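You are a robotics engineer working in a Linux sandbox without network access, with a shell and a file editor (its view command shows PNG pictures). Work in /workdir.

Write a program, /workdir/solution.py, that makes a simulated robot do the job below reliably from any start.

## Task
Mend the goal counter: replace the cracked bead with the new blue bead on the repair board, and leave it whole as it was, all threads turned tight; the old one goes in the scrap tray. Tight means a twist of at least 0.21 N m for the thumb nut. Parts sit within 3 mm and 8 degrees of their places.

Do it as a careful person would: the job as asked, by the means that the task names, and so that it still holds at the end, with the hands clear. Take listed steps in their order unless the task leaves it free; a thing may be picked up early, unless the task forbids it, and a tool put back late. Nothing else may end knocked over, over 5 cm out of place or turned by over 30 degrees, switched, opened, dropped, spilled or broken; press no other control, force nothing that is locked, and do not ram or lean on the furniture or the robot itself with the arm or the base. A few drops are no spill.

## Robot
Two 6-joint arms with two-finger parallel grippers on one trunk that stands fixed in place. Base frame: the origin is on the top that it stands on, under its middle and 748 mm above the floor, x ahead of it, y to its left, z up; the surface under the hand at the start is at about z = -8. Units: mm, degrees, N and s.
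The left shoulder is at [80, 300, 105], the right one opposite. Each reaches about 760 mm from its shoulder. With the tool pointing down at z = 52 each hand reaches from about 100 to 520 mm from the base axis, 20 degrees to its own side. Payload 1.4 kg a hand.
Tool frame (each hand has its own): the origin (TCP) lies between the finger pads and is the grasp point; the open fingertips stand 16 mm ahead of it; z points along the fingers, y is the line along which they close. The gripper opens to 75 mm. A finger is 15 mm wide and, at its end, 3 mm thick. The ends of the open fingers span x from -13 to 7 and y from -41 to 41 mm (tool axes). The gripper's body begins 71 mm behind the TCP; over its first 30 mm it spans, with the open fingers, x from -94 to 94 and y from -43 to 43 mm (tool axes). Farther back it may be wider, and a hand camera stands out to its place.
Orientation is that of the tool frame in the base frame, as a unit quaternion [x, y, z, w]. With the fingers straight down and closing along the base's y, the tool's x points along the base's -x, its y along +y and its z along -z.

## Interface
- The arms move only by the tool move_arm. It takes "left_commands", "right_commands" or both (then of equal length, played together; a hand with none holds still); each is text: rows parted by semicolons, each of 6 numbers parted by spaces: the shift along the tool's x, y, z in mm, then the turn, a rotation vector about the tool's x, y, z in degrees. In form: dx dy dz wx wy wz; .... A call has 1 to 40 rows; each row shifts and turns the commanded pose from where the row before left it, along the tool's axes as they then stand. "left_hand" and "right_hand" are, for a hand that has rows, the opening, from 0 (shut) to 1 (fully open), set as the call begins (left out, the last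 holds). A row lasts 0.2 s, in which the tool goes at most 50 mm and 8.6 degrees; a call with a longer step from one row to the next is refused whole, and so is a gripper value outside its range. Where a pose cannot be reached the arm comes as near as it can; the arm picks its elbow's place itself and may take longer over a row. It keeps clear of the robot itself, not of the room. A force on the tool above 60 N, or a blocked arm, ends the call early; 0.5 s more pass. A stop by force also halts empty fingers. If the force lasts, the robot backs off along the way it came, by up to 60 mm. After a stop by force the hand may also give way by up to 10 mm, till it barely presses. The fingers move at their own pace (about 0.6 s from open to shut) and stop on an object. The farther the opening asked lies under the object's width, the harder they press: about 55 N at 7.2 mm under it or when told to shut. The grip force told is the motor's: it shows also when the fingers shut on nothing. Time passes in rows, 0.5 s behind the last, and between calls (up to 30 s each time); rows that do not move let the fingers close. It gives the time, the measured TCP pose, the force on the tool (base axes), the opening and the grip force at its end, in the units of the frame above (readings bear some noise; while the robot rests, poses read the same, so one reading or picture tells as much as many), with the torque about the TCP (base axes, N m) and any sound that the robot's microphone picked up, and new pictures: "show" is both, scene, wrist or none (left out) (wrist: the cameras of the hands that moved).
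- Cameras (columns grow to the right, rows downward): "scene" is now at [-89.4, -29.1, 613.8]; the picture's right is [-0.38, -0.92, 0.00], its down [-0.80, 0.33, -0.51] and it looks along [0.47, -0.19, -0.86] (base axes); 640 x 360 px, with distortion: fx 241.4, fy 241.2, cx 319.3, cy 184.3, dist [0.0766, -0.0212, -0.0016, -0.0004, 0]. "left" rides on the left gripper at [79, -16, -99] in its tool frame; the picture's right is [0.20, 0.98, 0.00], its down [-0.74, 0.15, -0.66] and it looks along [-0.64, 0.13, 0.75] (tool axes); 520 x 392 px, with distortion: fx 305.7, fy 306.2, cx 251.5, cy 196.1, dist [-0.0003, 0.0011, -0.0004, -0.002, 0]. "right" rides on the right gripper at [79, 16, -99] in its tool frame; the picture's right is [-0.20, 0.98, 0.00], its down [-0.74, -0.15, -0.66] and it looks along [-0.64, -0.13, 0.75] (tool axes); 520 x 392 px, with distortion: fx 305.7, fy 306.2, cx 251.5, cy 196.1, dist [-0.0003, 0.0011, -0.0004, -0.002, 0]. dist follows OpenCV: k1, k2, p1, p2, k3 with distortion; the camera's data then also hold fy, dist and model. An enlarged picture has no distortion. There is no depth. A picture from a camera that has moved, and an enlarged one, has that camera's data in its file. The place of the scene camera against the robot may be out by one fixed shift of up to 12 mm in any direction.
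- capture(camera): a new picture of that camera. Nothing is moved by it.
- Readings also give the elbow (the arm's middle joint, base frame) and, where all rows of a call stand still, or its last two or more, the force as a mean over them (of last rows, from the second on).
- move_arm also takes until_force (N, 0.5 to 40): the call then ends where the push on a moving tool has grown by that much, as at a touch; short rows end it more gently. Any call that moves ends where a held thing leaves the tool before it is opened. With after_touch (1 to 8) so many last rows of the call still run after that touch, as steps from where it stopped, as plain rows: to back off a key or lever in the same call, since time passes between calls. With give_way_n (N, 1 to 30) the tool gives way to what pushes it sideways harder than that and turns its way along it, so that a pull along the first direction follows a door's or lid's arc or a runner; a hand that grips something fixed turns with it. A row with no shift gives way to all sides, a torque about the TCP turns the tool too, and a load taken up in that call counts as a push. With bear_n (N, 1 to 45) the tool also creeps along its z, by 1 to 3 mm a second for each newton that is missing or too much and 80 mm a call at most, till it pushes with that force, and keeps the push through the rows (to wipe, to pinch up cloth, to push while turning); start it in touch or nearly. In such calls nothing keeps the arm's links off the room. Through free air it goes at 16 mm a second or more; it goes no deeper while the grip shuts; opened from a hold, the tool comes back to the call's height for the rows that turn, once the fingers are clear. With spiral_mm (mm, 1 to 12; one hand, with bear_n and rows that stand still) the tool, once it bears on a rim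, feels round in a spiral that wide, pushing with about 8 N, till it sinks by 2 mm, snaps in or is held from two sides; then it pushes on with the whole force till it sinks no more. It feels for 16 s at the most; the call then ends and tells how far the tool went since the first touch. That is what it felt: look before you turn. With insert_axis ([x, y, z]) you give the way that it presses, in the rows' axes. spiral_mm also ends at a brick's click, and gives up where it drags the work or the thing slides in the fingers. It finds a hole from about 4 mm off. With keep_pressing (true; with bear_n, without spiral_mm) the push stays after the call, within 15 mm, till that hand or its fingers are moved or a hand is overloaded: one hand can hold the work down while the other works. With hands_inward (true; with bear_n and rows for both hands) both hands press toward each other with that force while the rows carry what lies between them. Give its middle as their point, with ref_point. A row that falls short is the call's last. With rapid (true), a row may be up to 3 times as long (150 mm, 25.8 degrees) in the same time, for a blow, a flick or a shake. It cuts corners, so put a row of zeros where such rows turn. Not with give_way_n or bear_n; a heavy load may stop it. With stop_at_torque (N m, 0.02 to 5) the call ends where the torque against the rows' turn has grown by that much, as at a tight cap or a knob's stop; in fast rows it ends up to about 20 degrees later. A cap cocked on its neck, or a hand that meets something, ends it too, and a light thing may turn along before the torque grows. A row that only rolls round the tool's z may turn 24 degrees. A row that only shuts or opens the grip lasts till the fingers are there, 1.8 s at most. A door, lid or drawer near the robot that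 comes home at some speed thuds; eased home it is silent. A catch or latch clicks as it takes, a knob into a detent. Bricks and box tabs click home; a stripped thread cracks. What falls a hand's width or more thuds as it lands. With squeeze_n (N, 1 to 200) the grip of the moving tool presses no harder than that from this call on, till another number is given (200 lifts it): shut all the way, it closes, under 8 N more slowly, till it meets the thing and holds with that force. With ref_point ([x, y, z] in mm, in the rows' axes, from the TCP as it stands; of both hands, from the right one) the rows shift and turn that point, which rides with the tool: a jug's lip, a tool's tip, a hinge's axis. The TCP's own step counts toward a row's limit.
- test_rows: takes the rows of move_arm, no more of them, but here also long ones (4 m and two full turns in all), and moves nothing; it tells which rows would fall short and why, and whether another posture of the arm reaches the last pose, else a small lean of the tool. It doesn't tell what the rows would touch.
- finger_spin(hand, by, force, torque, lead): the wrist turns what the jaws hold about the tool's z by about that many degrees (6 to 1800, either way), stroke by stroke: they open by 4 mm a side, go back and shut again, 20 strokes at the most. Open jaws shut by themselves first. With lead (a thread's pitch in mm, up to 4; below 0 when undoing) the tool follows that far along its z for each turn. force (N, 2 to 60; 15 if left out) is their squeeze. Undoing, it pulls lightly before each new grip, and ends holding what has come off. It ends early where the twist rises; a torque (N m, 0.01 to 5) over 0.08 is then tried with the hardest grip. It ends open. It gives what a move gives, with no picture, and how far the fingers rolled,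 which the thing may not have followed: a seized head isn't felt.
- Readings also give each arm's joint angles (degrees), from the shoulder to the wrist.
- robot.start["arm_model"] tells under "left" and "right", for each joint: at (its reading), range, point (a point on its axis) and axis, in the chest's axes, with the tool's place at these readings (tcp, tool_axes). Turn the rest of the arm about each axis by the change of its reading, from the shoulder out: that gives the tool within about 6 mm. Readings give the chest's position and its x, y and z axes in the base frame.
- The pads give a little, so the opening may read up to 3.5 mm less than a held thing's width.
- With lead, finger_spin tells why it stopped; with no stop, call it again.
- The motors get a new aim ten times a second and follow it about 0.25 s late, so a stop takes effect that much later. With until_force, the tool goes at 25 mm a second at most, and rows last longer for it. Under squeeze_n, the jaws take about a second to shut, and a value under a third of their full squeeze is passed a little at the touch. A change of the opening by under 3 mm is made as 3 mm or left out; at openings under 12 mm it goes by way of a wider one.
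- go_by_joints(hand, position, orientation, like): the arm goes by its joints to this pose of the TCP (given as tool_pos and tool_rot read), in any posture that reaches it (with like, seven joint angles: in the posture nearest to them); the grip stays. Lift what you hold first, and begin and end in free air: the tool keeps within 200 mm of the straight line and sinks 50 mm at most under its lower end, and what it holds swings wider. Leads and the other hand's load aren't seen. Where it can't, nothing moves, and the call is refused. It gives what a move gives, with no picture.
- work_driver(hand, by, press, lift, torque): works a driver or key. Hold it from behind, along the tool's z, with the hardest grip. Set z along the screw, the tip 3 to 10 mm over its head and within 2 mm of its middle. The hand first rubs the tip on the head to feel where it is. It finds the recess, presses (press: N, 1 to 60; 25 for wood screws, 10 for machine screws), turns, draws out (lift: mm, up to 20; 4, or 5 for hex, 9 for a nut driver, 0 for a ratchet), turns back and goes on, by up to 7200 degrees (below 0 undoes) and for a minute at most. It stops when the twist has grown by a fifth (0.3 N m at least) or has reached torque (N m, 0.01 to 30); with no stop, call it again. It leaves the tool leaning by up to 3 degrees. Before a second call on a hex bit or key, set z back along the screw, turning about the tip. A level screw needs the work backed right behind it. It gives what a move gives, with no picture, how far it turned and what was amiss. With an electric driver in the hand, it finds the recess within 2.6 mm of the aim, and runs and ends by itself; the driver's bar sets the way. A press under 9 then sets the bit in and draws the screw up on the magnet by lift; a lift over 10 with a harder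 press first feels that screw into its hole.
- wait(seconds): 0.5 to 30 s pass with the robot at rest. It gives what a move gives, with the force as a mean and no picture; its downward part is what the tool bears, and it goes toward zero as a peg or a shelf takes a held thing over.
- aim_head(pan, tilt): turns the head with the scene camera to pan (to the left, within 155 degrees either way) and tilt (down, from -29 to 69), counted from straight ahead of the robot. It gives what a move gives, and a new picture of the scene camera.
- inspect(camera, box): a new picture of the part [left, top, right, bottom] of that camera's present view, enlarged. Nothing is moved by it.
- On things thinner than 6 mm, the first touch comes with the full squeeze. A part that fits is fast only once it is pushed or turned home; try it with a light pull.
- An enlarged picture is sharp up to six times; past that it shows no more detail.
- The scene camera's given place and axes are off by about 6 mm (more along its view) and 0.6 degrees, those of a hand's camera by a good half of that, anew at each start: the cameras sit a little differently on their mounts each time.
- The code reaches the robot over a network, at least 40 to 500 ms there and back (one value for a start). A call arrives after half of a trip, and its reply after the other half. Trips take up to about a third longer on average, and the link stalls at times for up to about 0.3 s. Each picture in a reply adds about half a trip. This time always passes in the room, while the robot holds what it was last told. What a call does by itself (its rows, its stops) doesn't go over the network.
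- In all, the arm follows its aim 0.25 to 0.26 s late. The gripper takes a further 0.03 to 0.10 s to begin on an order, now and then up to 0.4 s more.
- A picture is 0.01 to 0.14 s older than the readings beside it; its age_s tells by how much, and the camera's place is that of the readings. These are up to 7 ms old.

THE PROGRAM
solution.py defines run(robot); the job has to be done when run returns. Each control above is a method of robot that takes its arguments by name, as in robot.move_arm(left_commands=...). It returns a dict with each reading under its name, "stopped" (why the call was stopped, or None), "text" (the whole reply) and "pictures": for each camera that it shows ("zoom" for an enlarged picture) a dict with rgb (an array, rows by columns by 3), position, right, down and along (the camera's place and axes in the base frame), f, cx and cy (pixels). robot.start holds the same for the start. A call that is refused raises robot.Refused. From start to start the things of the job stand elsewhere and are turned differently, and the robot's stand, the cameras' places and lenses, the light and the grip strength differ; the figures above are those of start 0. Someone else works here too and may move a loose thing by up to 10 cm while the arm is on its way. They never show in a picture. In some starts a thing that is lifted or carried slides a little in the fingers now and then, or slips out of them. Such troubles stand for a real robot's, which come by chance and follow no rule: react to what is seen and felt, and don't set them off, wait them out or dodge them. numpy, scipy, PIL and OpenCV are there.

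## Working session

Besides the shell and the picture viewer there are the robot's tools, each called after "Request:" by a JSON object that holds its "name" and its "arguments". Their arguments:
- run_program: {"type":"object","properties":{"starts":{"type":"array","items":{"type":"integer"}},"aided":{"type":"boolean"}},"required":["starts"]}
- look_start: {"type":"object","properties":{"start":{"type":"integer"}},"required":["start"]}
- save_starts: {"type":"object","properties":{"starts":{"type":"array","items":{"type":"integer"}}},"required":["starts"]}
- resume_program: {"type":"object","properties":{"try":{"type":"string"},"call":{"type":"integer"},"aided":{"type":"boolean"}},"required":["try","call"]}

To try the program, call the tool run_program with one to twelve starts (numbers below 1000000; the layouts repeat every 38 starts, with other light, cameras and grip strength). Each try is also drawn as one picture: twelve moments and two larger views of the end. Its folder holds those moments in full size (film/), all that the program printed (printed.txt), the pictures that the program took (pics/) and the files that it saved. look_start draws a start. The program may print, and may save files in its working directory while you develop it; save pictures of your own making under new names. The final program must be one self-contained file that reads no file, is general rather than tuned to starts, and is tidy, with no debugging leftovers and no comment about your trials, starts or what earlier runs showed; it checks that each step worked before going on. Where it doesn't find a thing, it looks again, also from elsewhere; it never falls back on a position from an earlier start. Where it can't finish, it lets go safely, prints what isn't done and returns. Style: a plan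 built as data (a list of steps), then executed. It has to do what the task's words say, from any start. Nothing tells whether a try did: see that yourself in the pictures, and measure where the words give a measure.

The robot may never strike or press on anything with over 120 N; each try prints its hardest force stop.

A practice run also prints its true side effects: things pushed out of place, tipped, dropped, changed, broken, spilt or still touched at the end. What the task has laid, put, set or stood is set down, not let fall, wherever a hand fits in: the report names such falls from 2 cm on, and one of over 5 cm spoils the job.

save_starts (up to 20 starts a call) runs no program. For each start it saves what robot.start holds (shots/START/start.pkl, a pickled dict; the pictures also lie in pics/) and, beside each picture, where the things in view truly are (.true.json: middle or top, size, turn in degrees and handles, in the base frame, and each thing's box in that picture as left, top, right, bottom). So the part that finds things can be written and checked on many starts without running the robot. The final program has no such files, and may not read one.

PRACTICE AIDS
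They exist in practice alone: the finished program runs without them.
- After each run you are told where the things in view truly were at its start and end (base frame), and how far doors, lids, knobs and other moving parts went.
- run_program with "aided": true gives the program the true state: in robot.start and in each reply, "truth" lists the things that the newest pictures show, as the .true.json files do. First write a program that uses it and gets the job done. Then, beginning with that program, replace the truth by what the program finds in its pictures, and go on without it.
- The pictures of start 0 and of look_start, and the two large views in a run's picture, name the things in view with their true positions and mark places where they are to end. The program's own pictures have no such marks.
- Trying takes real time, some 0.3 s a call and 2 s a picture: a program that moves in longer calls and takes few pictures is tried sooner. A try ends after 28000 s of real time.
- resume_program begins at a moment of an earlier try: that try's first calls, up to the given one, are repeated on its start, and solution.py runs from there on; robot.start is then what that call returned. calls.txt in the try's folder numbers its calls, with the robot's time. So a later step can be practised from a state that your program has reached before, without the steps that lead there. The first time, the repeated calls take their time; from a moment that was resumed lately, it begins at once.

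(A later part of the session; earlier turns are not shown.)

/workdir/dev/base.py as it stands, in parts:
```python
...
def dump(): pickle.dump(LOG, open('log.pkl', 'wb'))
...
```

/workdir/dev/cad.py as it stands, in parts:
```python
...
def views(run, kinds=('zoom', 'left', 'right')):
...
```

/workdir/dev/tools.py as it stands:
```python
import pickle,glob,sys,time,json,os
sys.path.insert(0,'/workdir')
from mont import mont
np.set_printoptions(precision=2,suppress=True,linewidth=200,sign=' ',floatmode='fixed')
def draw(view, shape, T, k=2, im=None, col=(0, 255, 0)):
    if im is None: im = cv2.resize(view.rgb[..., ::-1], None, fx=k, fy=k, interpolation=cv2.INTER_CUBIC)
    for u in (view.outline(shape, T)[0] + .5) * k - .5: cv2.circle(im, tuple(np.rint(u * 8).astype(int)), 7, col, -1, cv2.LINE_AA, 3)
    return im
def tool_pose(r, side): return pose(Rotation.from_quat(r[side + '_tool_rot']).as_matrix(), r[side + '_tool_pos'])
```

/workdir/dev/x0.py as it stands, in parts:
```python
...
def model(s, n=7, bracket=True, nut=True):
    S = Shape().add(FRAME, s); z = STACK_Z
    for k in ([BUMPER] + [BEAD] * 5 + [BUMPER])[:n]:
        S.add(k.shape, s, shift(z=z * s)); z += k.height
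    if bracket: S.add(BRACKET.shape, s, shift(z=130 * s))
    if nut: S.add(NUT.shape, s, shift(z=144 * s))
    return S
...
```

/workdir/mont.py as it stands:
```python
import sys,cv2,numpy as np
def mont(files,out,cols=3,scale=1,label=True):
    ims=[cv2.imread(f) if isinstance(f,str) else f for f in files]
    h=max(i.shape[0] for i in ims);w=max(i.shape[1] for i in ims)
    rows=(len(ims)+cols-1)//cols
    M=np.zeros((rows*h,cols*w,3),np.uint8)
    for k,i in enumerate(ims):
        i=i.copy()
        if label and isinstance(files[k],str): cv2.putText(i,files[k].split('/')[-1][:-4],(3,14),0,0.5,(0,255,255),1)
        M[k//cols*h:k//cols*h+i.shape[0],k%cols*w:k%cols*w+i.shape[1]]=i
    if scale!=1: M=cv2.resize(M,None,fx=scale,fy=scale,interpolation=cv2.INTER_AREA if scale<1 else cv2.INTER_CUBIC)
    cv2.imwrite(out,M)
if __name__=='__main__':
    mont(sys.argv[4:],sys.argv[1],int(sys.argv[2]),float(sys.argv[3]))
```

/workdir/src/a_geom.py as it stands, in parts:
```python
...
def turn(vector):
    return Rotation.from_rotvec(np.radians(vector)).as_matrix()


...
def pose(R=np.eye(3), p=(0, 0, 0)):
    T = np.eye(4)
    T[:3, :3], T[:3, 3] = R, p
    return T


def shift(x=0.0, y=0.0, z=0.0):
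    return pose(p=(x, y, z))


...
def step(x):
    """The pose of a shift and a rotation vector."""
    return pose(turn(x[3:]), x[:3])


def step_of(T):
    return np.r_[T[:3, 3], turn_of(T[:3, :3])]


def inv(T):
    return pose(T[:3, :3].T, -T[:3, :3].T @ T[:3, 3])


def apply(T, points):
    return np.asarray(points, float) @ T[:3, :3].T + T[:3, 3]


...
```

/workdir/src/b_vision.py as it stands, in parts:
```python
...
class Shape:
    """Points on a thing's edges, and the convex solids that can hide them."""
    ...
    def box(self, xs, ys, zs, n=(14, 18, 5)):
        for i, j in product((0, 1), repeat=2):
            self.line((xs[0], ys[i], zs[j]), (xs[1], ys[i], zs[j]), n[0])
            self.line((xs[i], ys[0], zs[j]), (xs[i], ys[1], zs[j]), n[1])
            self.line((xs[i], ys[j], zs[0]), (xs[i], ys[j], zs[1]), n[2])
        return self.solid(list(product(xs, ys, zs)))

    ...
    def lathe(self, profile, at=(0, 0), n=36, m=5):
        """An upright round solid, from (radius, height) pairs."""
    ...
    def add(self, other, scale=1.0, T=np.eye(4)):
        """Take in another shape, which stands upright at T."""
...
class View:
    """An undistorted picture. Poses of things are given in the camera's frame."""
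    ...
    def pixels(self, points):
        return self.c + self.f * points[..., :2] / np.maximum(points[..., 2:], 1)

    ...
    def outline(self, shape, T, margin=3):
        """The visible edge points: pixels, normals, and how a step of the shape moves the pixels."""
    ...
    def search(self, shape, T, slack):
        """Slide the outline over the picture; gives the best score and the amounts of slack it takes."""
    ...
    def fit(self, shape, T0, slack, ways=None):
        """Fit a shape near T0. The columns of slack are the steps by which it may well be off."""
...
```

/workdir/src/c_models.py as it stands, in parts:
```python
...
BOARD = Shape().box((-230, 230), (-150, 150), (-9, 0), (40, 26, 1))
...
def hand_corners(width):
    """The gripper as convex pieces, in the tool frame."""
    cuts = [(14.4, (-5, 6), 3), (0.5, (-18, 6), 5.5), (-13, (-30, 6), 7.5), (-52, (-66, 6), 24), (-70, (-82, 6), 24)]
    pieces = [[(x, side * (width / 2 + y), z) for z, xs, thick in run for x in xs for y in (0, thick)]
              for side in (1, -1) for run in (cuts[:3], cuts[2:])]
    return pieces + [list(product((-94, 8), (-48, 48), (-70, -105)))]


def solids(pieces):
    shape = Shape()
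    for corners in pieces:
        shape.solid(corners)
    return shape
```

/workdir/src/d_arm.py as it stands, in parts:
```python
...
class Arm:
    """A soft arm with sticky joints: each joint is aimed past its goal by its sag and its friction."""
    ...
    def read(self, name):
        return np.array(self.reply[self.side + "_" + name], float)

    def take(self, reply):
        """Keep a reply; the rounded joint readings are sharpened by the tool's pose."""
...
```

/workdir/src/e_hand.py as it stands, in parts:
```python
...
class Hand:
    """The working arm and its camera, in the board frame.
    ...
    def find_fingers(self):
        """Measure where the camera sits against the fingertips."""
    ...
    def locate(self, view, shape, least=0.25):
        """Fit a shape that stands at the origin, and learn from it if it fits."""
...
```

```bash
cd /workdir && cat >> dev/tools.py <<'E'
def read_log(run):
    f=open(run+'/log.pkl','rb'); out=[]
    while True:
        try: x=pickle.load(f)
        except Exception: break
        if isinstance(x,list): return x
        for p in x[2].get('pictures',{}).values():
            if p['rgb'].ndim<3: p['rgb']=cv2.imdecode(p['rgb'],1)
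        out.append(x)
    return out
class EndOfLog(BaseException): pass
class Replay:
    class Refused(Exception): pass
    def __init__(s,run):
        s.L=[x for x in read_log(run) if x[0]!='mark']; s.i=0; s.start=s.last=s.L[0][2]
    def __getattr__(s,n):
        def f(**k):
            s.i+=1
            if s.i>=len(s.L) or s.L[s.i][0]!=n: raise EndOfLog('%d %s'%(s.i,n))
            s.last=s.L[s.i][2]; return s.last
        return f
def rectify(v,z,lim=(-260,260,-180,180),k=2):
    x,y=np.meshgrid(np.arange(lim[0],lim[1],1/k),np.arange(lim[3],lim[2],-1/k))
    uv=v.pixels(apply(inv(v.T),np.dstack([x,y,0*x+z]))).astype(np.float32)
    return cv2.remap(v.rgb[...,::-1].copy(),uv,None,cv2.INTER_CUBIC)
E
cat > t.py <<'E'
import glob
for f in sorted(glob.glob('src/[a-e]_*.py'))+['dev/tools.py','dev/x0.py']: exec(open(f).read())
def truth(r, name):
    t = r['truth']; t = t['things'] if isinstance(t, dict) else t
    return [x for x in t if x['name'] == name]
# free fits of logged views
out={}
for run in ('010_start4','010_start0','010_start13'):
    L=read_log('runs/'+run); st=L[0][2]; b=truth(st,'repair board')[0]
    s=(b['size'][0]+b['size'][1])/760; c=np.array(b['centre'][:2]+[b['foot_top_z'][0]+9*s]); side='left' if c[1]>-30 else 'right'
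    class R: 
        start=st
        def capture(self,camera): return st
    A=Arm(R(),side); H=Hand(A,pose(turn([0,0,b['yaw']]),c),s); H.find_fingers(); V=[]
    for n,k,r in L[1:]:
        if n=='move_arm': q=A.q; A.take(r); A.lag=np.clip(A.lag+A.q-q,-A.BACKLASH,A.BACKLASH)
        if n=='inspect' and len(V)<32:
            v=View(r['pictures']['zoom']); v.screens=[(solids(hand_corners(A.width)),inv(H.mount),1.2)]; T0=H.tool
            ok=H.locate(v,model(H.scale)); v.s=H.scale; V.append(v)
            if len(V)<8 or len(V)>22: print(ok,step_of(inv(T0)@H.tool),'%.3f %.3f'%(H.scale,s))
    out[run]=V
pickle.dump(out,open('/tmp/views.pkl','wb'))
V=out['010_start13']
P=Shape()
for x in (-90,-160):
    for y in (-70,0,70): P.lathe([(3.5,0),(3.5,12)],(x,y),n=12,m=3)
P.add(BOARD)
mont([draw(v,Shape().add(P,v.s),inv(v.T),1) for v in V[20:32]],'/tmp/m.png',3)
E
python3 t.py
```

```text
True [ 2.00  2.71  1.71 -2.45  0.30  1.74] 0.939 0.937
True [-1.04  0.76  0.37  0.41 -0.12  0.42] 0.936 0.937
True [-0.12 -0.15  0.01 -0.01 -0.10 -0.27] 0.936 0.937
True [ 0.13 -0.37 -0.71  0.03  0.16  0.19] 0.937 0.937
True [ 0.00  0.09 -0.07 -0.04  0.06 -0.22] 0.938 0.937
True [ 0.09  0.02  0.42 -0.08 -0.03 -0.01] 0.937 0.937
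True [-0.14 -0.00  0.13  0.04 -0.04  0.06] 0.936 0.937
True [-0.29 -0.22 -0.17  0.06 -0.04  0.09] 0.937 0.937
True [-0.01 -0.08 -0.04 -0.05 -0.01  0.00] 0.937 0.937
True [-0.35  0.19  0.42 -0.08 -0.01 -0.30] 0.937 0.937
True [ 0.58  0.49 -0.44 -0.02  0.04 -0.04] 0.938 0.937
True [-0.26 -0.21 -0.43  0.08 -0.04  0.24] 0.939 0.937
True [-0.01 -0.52 -0.01 -0.01  0.03 -0.13] 0.939 0.937
True [ 0.13 -0.08  0.43 -0.06 -0.02 -0.17] 0.939 0.937
True [-0.09  0.25 -0.20 -0.03 -0.05  0.12] 0.939 0.937
True [-0.36 -0.52 -0.07  0.07 -0.05  0.04] 0.939 0.937
True [ 0.44  0.74  0.08 -0.02  0.14  0.14] 0.939 0.937
True [-4.00  5.21 -1.56  1.19 -5.26 -1.46] 0.947 0.954
True [ 0.54  0.45  2.58  0.13  0.00 -0.35] 0.941 0.954
True [ 1.36 -0.58 -1.37  0.35  0.00 -0.01] 0.945 0.954
True [ 0.69 -0.41 -1.38  0.13  0.06  0.08] 0.949 0.954
True [-0.56  0.15 -0.62  0.02 -0.09  0.07] 0.950 0.954
True [ 0.16 -0.50 -0.11  0.02  0.05  0.01] 0.949 0.954
True [ 0.29  0.36 -0.02  0.01  0.06  0.00] 0.949 0.954
True [-0.57  0.07 -0.24 -0.09 -0.16  0.03] 0.951 0.954
True [ 0.20 -0.29  0.01  0.02  0.00 -0.24] 0.951 0.954
True [ 0.39  0.42 -0.27  0.10  0.06  0.26] 0.952 0.954
True [ 0.41  0.36 -0.17 -0.01  0.07  0.08] 0.952 0.954
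True [-0.11 -0.00 -0.23 -0.07 -0.02 -0.17] 0.953 0.954
True [-0.21 -0.08  0.21  0.07 -0.01  0.35] 0.953 0.954
True [-0.20  0.09  0.11 -0.05 -0.00 -0.12] 0.953 0.954
True [-0.19 -0.23 -0.11 -0.08 -0.09 -0.23] 0.953 0.954
True [ 0.26 -0.63 -0.03 -0.00  0.02  0.04] 0.953 0.954
True [ 0.20  0.44  0.20  0.05  0.09  0.07] 0.953 0.954
True [ 2.94 -0.87  0.98 -0.33  0.13  2.63] 1.049 1.049
True [-0.50  1.15 -1.17  0.05  0.26 -0.10] 1.053 1.049
True [-0.46  2.02  3.01  0.07 -0.02  0.07] 1.043 1.049
True [ 0.05  0.17  0.10 -0.09  0.00 -0.10] 1.042 1.049
True [ 0.05  0.21 -0.31 -0.06 -0.00  0.03] 1.044 1.049
True [-0.56 -0.25  0.01  0.16 -0.09  0.15] 1.043 1.049
True [ 0.19 -0.10  0.29  0.04  0.04 -0.05] 1.042 1.049
True [-0.04  0.12 -0.15 -0.09 -0.05  0.02] 1.047 1.049
True [ 0.09 -0.51 -0.34  0.06  0.04  0.12] 1.048 1.049
True [-0.62  0.43  0.44 -0.09 -0.02 -0.21] 1.048 1.049
True [ 0.34  0.09 -0.98  0.02  0.00  0.03] 1.050 1.049
True [-0.19 -1.25 -0.37  0.09 -0.05 -0.02] 1.051 1.049
True [ 0.71  0.16  0.19  0.05  0.10 -0.07] 1.051 1.049
True [ 0.18  0.20  0.38  0.03  0.00  0.15] 1.051 1.049
True [ 0.29  0.06 -0.22 -0.00 -0.04  0.05] 1.050 1.049
True [ 0.28  0.60 -0.06 -0.11 -0.03 -0.11] 1.050 1.049
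True [-0.02 -0.45  0.05  0.04  0.04  0.07] 1.050 1.049
```

View /tmp/m.png

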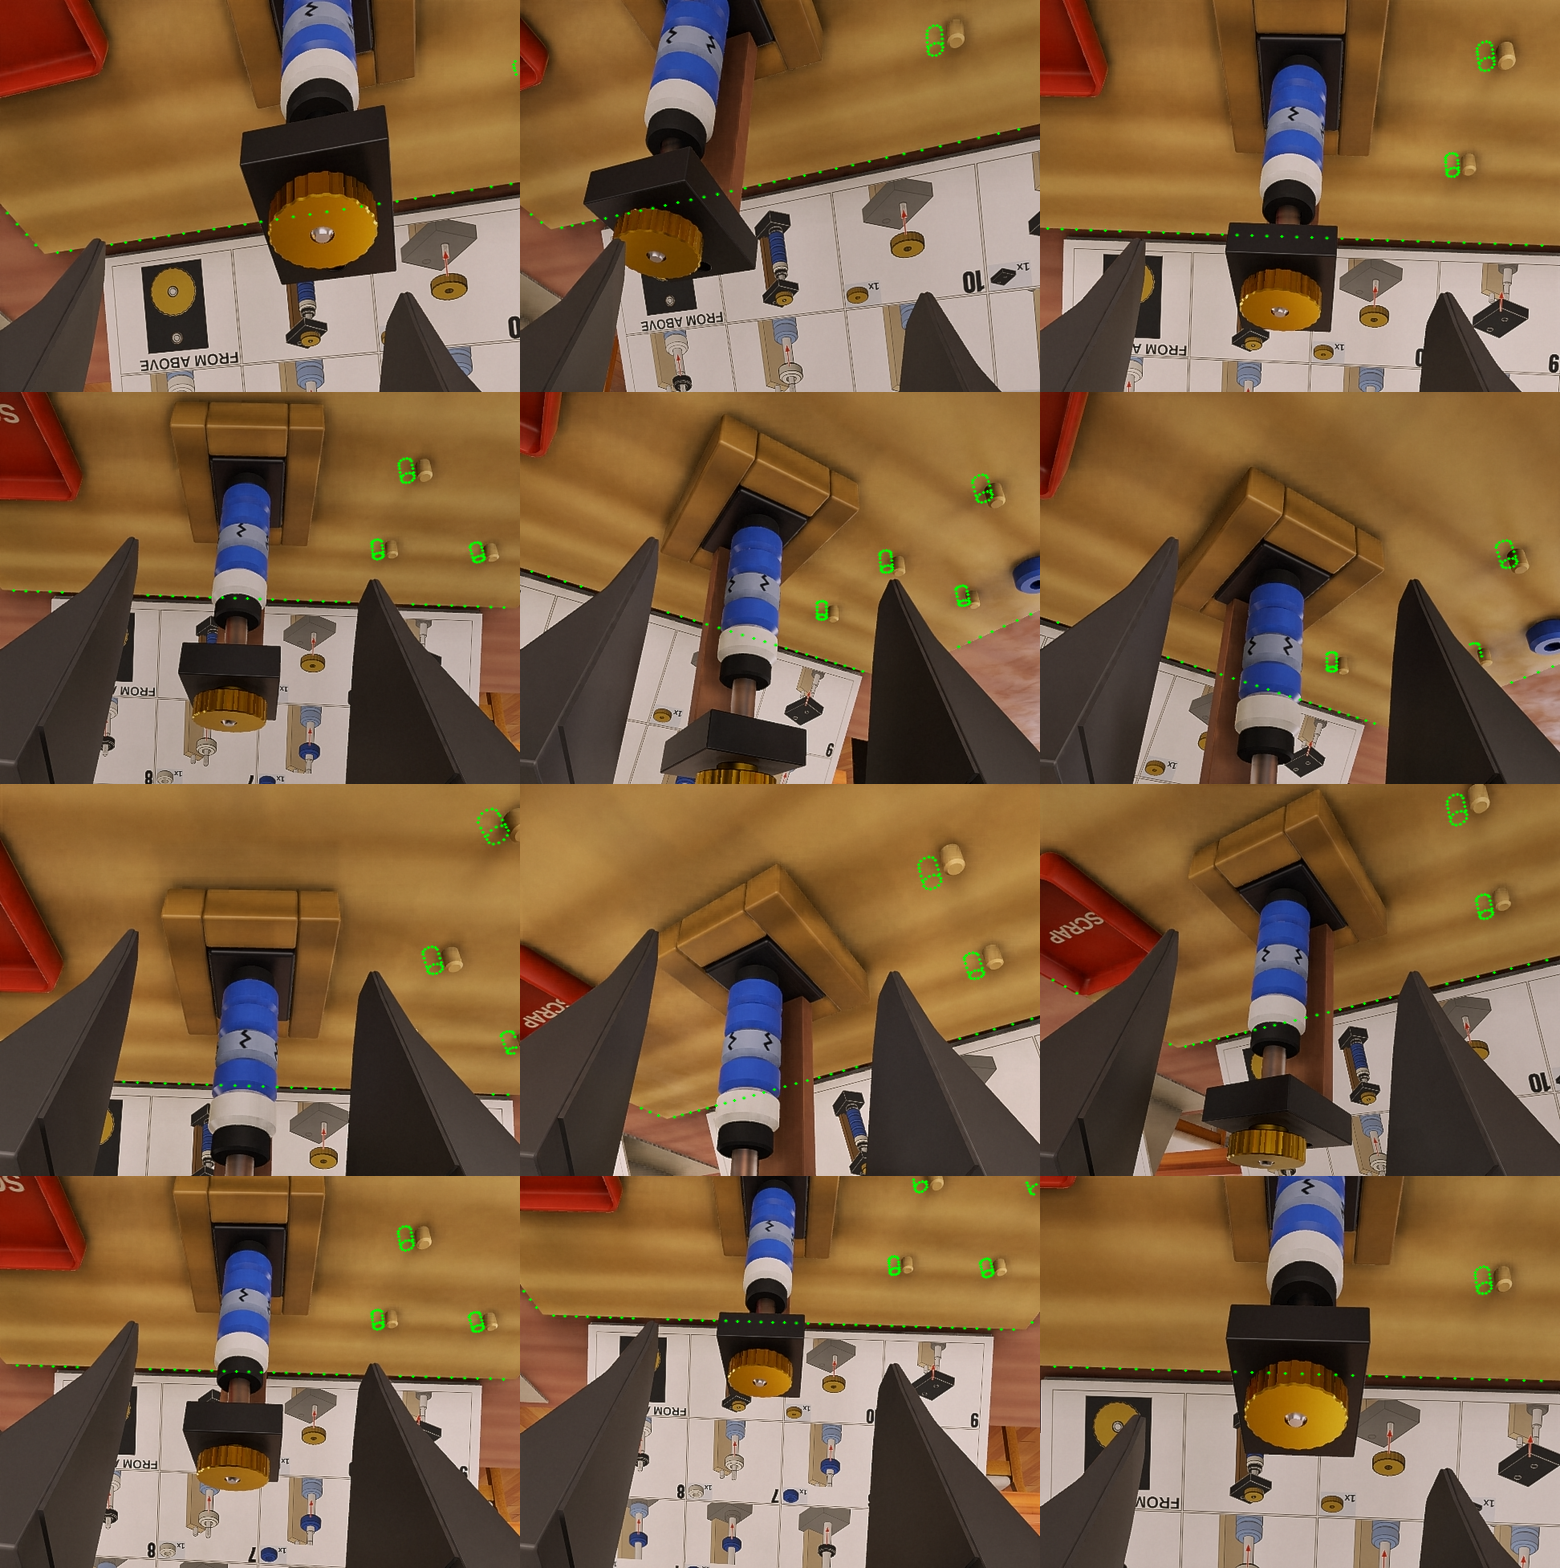

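```bash
cd /workdir && cat > t.py <<'E'
import glob
for f in sorted(glob.glob('src/[a-e]_*.py'))+['dev/tools.py','dev/x0.py']: exec(open(f).read())
out=pickle.load(open('/tmp/views.pkl','rb'))
for run,V in out.items():
    s=V[-1].s
    for x in (-100,-170):
        for y in (-70,0,70):
            R=[]
            for v in V[4:]:
                f=v.fit(Shape().lathe([(4*s,0),(4*s,10*s)],n=16,m=4),inv(v.T)@shift(x*s,y*s),np.diag([3,3,0,0,0,0])[:,:2])
                if f.quality>.35 and f.count>20: R.append((v.T@f.T)[:2,3]/s)
            if R: print(run,x,y,np.median(R,0),len(R))
V=out['010_start4']+out['010_start0']
def tray(a,b,h): 
    return Shape().box((-a,a),(-a,a),(h-.1,h),(20,20,0)).box((-b,b),(-b,b),(0,.1),(20,20,0))
ims=[]
for v in V:
    T=inv(v.T)@shift(150*v.s,-30*v.s)
    if len(v.outline(tray(50,47,21),T)[0])>150: ims.append(draw(v,tray(50,47,21),T,1))
print(len(ims)); mont(ims[:6],'/tmp/m.png',3)
for f in sorted(glob.glob('shots/*/pics/000_scene.true.json'))[:30]:
    t=json.load(open(f));t=t['things'] if isinstance(t,dict) else t
    g=lambda n:[x for x in t if x['name']==n]
    if g('scrap tray'): print('%.2f'%(g('repair board')[0]['size'][0]/460),g('scrap tray')[0]['size'],end='; ')
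names={}
for f in sorted(glob.glob('shots/*/pics/000_*.true.json')):
    t=json.load(open(f));t=t['things'] if isinstance(t,dict) else t
    for x in t:
        if 'centre' in x: names.setdefault(x['name'],[]).append((x.get('top_z',x.get('foot_top_z',[0,0])[1]),x['centre'][0]))
print();print({k:(max(a for a,b in v),min(b for a,b in v)) for k,v in names.items() if max(a for a,b in v)>45})
E
python3 t.py; ls runs/008_start0/pics/*zoom.png | head -3; python3 -c "
import cv2,glob
for f in sorted(glob.glob('/workdir/runs/00*/pics/*zoom.png')):
    if cv2.imread(f).shape[1]==640: print(f,end=' ')"
```

```text
010_start4 -100 -70 [-99.84 -69.55] 4
010_start4 -100 0 [-99.67   0.22] 12
010_start4 -100 70 [-99.68  70.43] 22
010_start4 -170 0 [-170.06    0.67] 3
010_start4 -170 70 [-169.77   70.63] 13
010_start0 -100 0 [-99.69   0.40] 4
010_start0 -100 70 [-99.42  70.38] 10
010_start13 -100 -70 [-100.04  -69.89] 2
010_start13 -100 0 [-99.50   0.08] 13
010_start13 -100 70 [-99.55  69.85] 21
010_start13 -170 0 [-170.31    0.13] 1
010_start13 -170 70 [-169.49   69.86] 10
22
0.95 [97.0, 97.0, 22.0]; 0.95 [97.0, 97.0, 22.0]; 0.95 [96.0, 96.0, 21.0]; 0.98 [95.0, 95.0, 22.0]; 1.05 [93.0, 93.0, 21.0]; 1.05 [99.0, 99.0, 21.0]; 0.96 [97.0, 97.0, 21.0]; 1.07 [98.0, 98.0, 21.0]; 1.04 [98.0, 98.0, 21.0]; 0.95 [95.0, 95.0, 21.0]; 0.95 [98.0, 98.0, 22.0]; 1.00 [96.0, 96.0, 21.0]; 1.04 [100.0, 100.0, 21.0]; 0.93 [100.0, 100.0, 21.0]; 1.05 [96.0, 96.0, 22.0]; 1.02 [100.0, 100.0, 21.0]; 0.93 [97.0, 97.0, 21.0]; 0.94 [94.0, 94.0, 21.0]; 0.96 [95.0, 95.0, 20.0]; 0.93 [93.0, 93.0, 21.0]; 1.05 [95.0, 95.0, 22.0]; 1.00 [97.0, 97.0, 21.0]; 0.99 [94.0, 94.0, 21.0]; 0.98 [94.0, 94.0, 20.0]; 1.05 [94.0, 94.0, 21.0]; 0.98 [98.0, 98.0, 22.0]; 0.95 [97.0, 97.0, 21.0]; 0.95 [97.0, 97.0, 21.0]; 0.96 [100.0, 100.0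, 21.0]; 
{'blue bead': (100.0, 135.0), 'white bead': (115.0, 273.0), 'rubber bumper': (125.0, 273.0), 'end bracket': (162.0, 282.0), 'thumb nut': (175.0, 273.0), 'cracked bead': (85.0, 273.0), 'counter frame': (177.0, 281.0), 'goal counter leaflet': (265.0, 500.0), 'linen napkin': (47.0, 235.0), 'guest tray leaflet': (265.0, 478.0), 'blue shorts': (77.0, 200.0)}
runs/008_start0/pics/004_zoom.png
runs/008_start0/pics/005_zoom.png
/workdir/runs/004_start11/pics/001_zoom.png /workdir/runs/004_start11/pics/002_zoom.png /workdir/runs/004_start11/pics/003_zoom.png /workdir/runs/004_start11/pics/004_zoom.png /workdir/runs/004_start11/pics/005_zoom.png /workdir/runs/004_start11/pics/006_zoom.png /workdir/runs/004_start11/pics/007_zoom.png /workdir/runs/008_start0/pics/004_zoom.png /workdir/runs/008_start0/pics/005_zoom.png /workdir/runs/008_start4/pics/004_zoom.png /workdir/runs/008_start4/pics/005_zoom.png /workdir/runs/008_start9/pics/004_zoom.png /workdir/runs/008_start9/pics/005_zoom.png 
```

View /tmp/m.png

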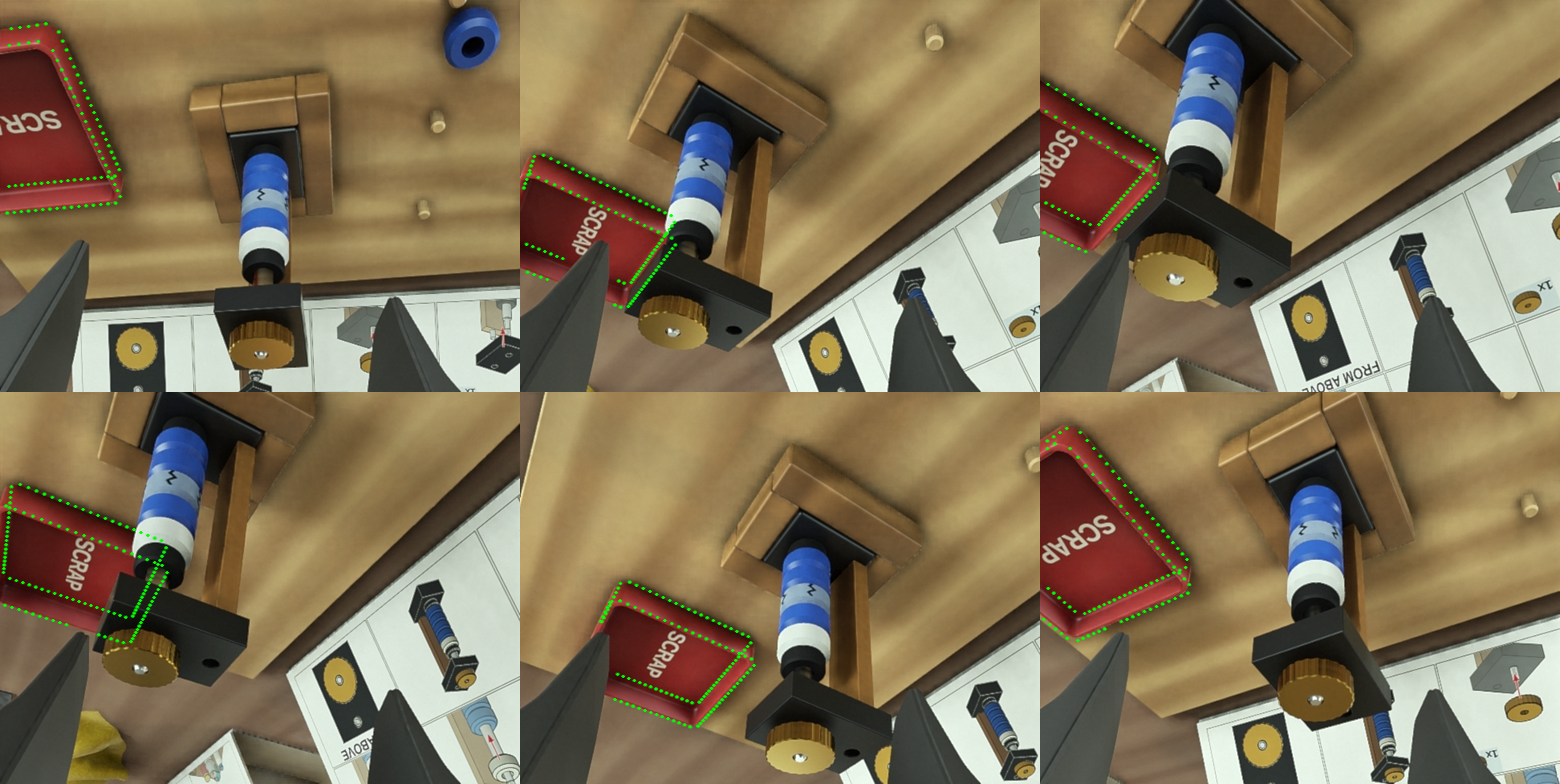

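```bash
cd /workdir && python3 - <<'E'
s=open('/workdir/src/b_vision.py').read()
s=s.rstrip('\n')+'''

    def fit_best(self, shape, guesses, slack, keep=3):
        """Search from many guesses, each a pose and amounts of slack; fit the likeliest and give the best."""
        found = [(self.search(shape, T @ step(slack @ ways), slack), T, ways) for T, ways in guesses]
        found.sort(key=lambda item: -item[0][0])
        return max((self.fit(shape, T, slack, ways + more) for (_, more), T, ways in found[:keep]),
                   key=lambda fit: fit.quality)

    def fit_widely(self, shape, T, slack, tries=24):
        spread = np.random.default_rng(0).normal(size=(tries, slack.shape[1])) * np.linspace(0, 1.6, tries)[:, None] ** 0.5
        return self.fit_best(shape, [(T, ways) for ways in spread], slack)

    def colours(self, points):
        uv = self.pixels(points).reshape(-1, points.shape[-2], 2).astype(np.float32)
        return cv2.remap(self.rgb, uv, None, cv2.INTER_LINEAR).reshape(points.shape).astype(float)


def blueness(rgb):
    rgb = rgb.astype(np.float32)
    return (rgb[..., 2] - np.maximum(rgb[..., 0], rgb[..., 1])) / (rgb[..., 2] + 30)


def redness(rgb):
    return (rgb[..., 0] - 2 * rgb[..., 1]) / (rgb[..., 0] + 20)


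def peaks(score, apart, least):
    """The (column, row) of a map's local maxima, best first."""
    rows, columns = np.nonzero((score >= cv2.dilate(score, np.ones((apart, apart)))) & (score > least))
    return np.c_[columns, rows][np.argsort(-score[rows, columns])]


'''
open('/workdir/src/b_vision.py','w').write(s)
E
cat > t.py <<'E'
import glob
for f in sorted(glob.glob('src/[a-e]_*.py'))+['dev/tools.py','dev/x0.py']: exec(open(f).read())
def cands(view):
    blue=blueness(view.rgb); score=cv2.GaussianBlur(blue,(0,0),2)-cv2.GaussianBlur(blue,(0,0),7)
    score=np.minimum(score,cv2.GaussianBlur(blue,(0,0),2)+0.1); out=[]
    for uv in peaks(score,25,0.05):
        ray=view.T[:3,:3]@view.ray(uv); p=view.T[:3,3]+ray*(60-view.T[2,3])/ray[2]
        if ray[2]<0 and 120<p[0]<520 and abs(p[1])<650: out.append((p,score[uv[1],uv[0]]))
    return out
for f in sorted(glob.glob('shots/*/start.pkl')):
    st=pickle.load(open(f,'rb')); t=json.load(open(f[:-9]+'pics/000_scene.true.json'));t=t['things'] if isinstance(t,dict) else t
    c=[x for x in t if x['name']=='repair board'][0]['centre']; C=cands(View(st['pictures']['scene']))
    d=[np.hypot(*(p-c)[:2]) for p,_ in C]; i=np.argmin(d) if d else -1
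    print(f.split('/')[1],'%d/%d %.0f %.2f'%(i,len(C),d[i],C[i][1]) if d else None,end=' | ')
ims=[]
for run in ('008_start0','008_start4','008_start9'):
    L=read_log('runs/'+run); t=L[0][2]['truth'];t=t['things'] if isinstance(t,dict) else t; b=[x for x in t if x['name']=='repair board'][0]
    for n,k,r in L:
        if n=='inspect' and k['camera']=='scene':
            v=View(r['pictures']['zoom']); t0=time.time(); p=np.array(b['centre'][:2]+[4])+[12,-10,0]
            S=model(1.0); slack=np.diag([12,12,12,.4,.4,5])
            f=v.fit_best(S,[(inv(v.T)@pose(turn([0,0,y]),v.T[:3,3]+(p-v.T[:3,3])/s),np.zeros(6)) for y in range(-180,1,12) for s in (.94,1,1.06)],slack)
            T=v.T@f.T; s=(v.T[2,3]-4)/(v.T[2,3]-T[2,3]); T[:3,3]=v.T[:3,3]+(T[:3,3]-v.T[:3,3])*s
            print('\n',run,k['box'],'%.1fs q%.2f s %.3f/%.3f'%(time.time()-t0,f.quality,s,b['size'][0]/460),step_of(T),b['centre'],b['yaw'],end='')
            ims.append(draw(v,Shape().add(S).add(BOARD),f.T,1))
mont(ims,'/tmp/m.png',2)
E
python3 t.py
```

```text
0 0/6 23 0.38 | 1 0/12 33 0.46 | 10 0/17 18 0.37 | 11 0/2 20 0.31 | 12 0/25 6 0.47 | 13 0/2 2 0.51 | 14 0/11 25 0.42 | 15 0/2 14 0.41 | 16 0/8 17 0.48 | 17 0/2 24 0.35 | 18 0/9 31 0.34 | 19 0/2 33 0.39 | 2 0/24 15 0.46 | 20 0/11 17 0.46 | 21 0/17 21 0.36 | 22 0/15 30 0.39 | 23 0/7 20 0.45 | 24 0/11 22 0.43 | 25 0/18 16 0.50 | 26 1/23 19 0.41 | 27 0/10 11 0.44 | 28 0/3 17 0.41 | 29 0/21 17 0.44 | 3 1/14 10 0.35 | 30 0/12 5 0.53 | 31 0/24 26 0.56 | 32 0/4 21 0.41 | 33 1/11 20 0.38 | 34 0/4 19 0.42 | 35 0/12 26 0.50 | 36 1/10 16 0.39 | 37 0/17 31 0.38 | 38 1/7 22 0.41 | 380 0/21 13 0.44 | 381 0/3 20 0.37 | 383 0/18 22 0.34 | 384 0/5 21 0.37 | 387 0/11 16 0.47 | 39 0/23 11 0.45 | 395 0/12 25 0.42 | 398 0/14 15 0.52 | 4 0/22 16 0.46 | 402 0/11 32 0.41 |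 407 0/13 24 0.36 | 408 0/3 14 0.37 | 41 0/6 14 0.42 | 42 0/5 9 0.32 | 45 1/8 7 0.37 | 5 0/3 18 0.40 | 53 0/20 7 0.43 | 56 0/13 19 0.42 | 6 0/19 21 0.36 | 60 0/18 8 0.52 | 65 0/2 6 0.37 | 66 0/3 22 0.37 | 7 0/11 1 0.40 | 8 0/6 11 0.42 | 9 0/7 4 0.42 | 
 008_start0 [213, 133, 385, 311] 1.3s q0.46 s 0.954/0.954 [ 324.98 -196.69    4.00    0.04   -0.07  -42.12] [323.0, -203.0, 6.0] -43.0
 008_start0 [280, 152, 330, 222] 1.9s q0.51 s 0.957/0.954 [ 325.21 -196.89    4.00   -0.07   -0.31  -42.12] [323.0, -203.0, 6.0] -43.0
 008_start4 [205, 128, 443, 309] 1.5s q0.48 s 0.952/0.937 [354.02 211.49   4.00   0.09   0.06 -90.65] [344.0, 190.0, 8.0] -91.0
 008_start4 [304, 136, 358, 224] 1.9s q0.49 s 0.954/0.937 [353.82 211.70   4.00   0.22   0.09 -90.49] [344.0, 190.0, 8.0] -91.0
 008_start9 [229, 119, 435, 286] 1.5s q0.50 s 1.046/1.041 [342.33 333.36   4.00  -0.03  -0.00 -92.64] [333.0, 326.0, 9.0] -92.0
 008_start9 [309, 129, 359, 205] 1.9s q0.55 s 1.048/1.041 [342.85 333.75   4.00   0.36  -0.07 -92.61] [333.0, 326.0, 9.0] -92.0
```

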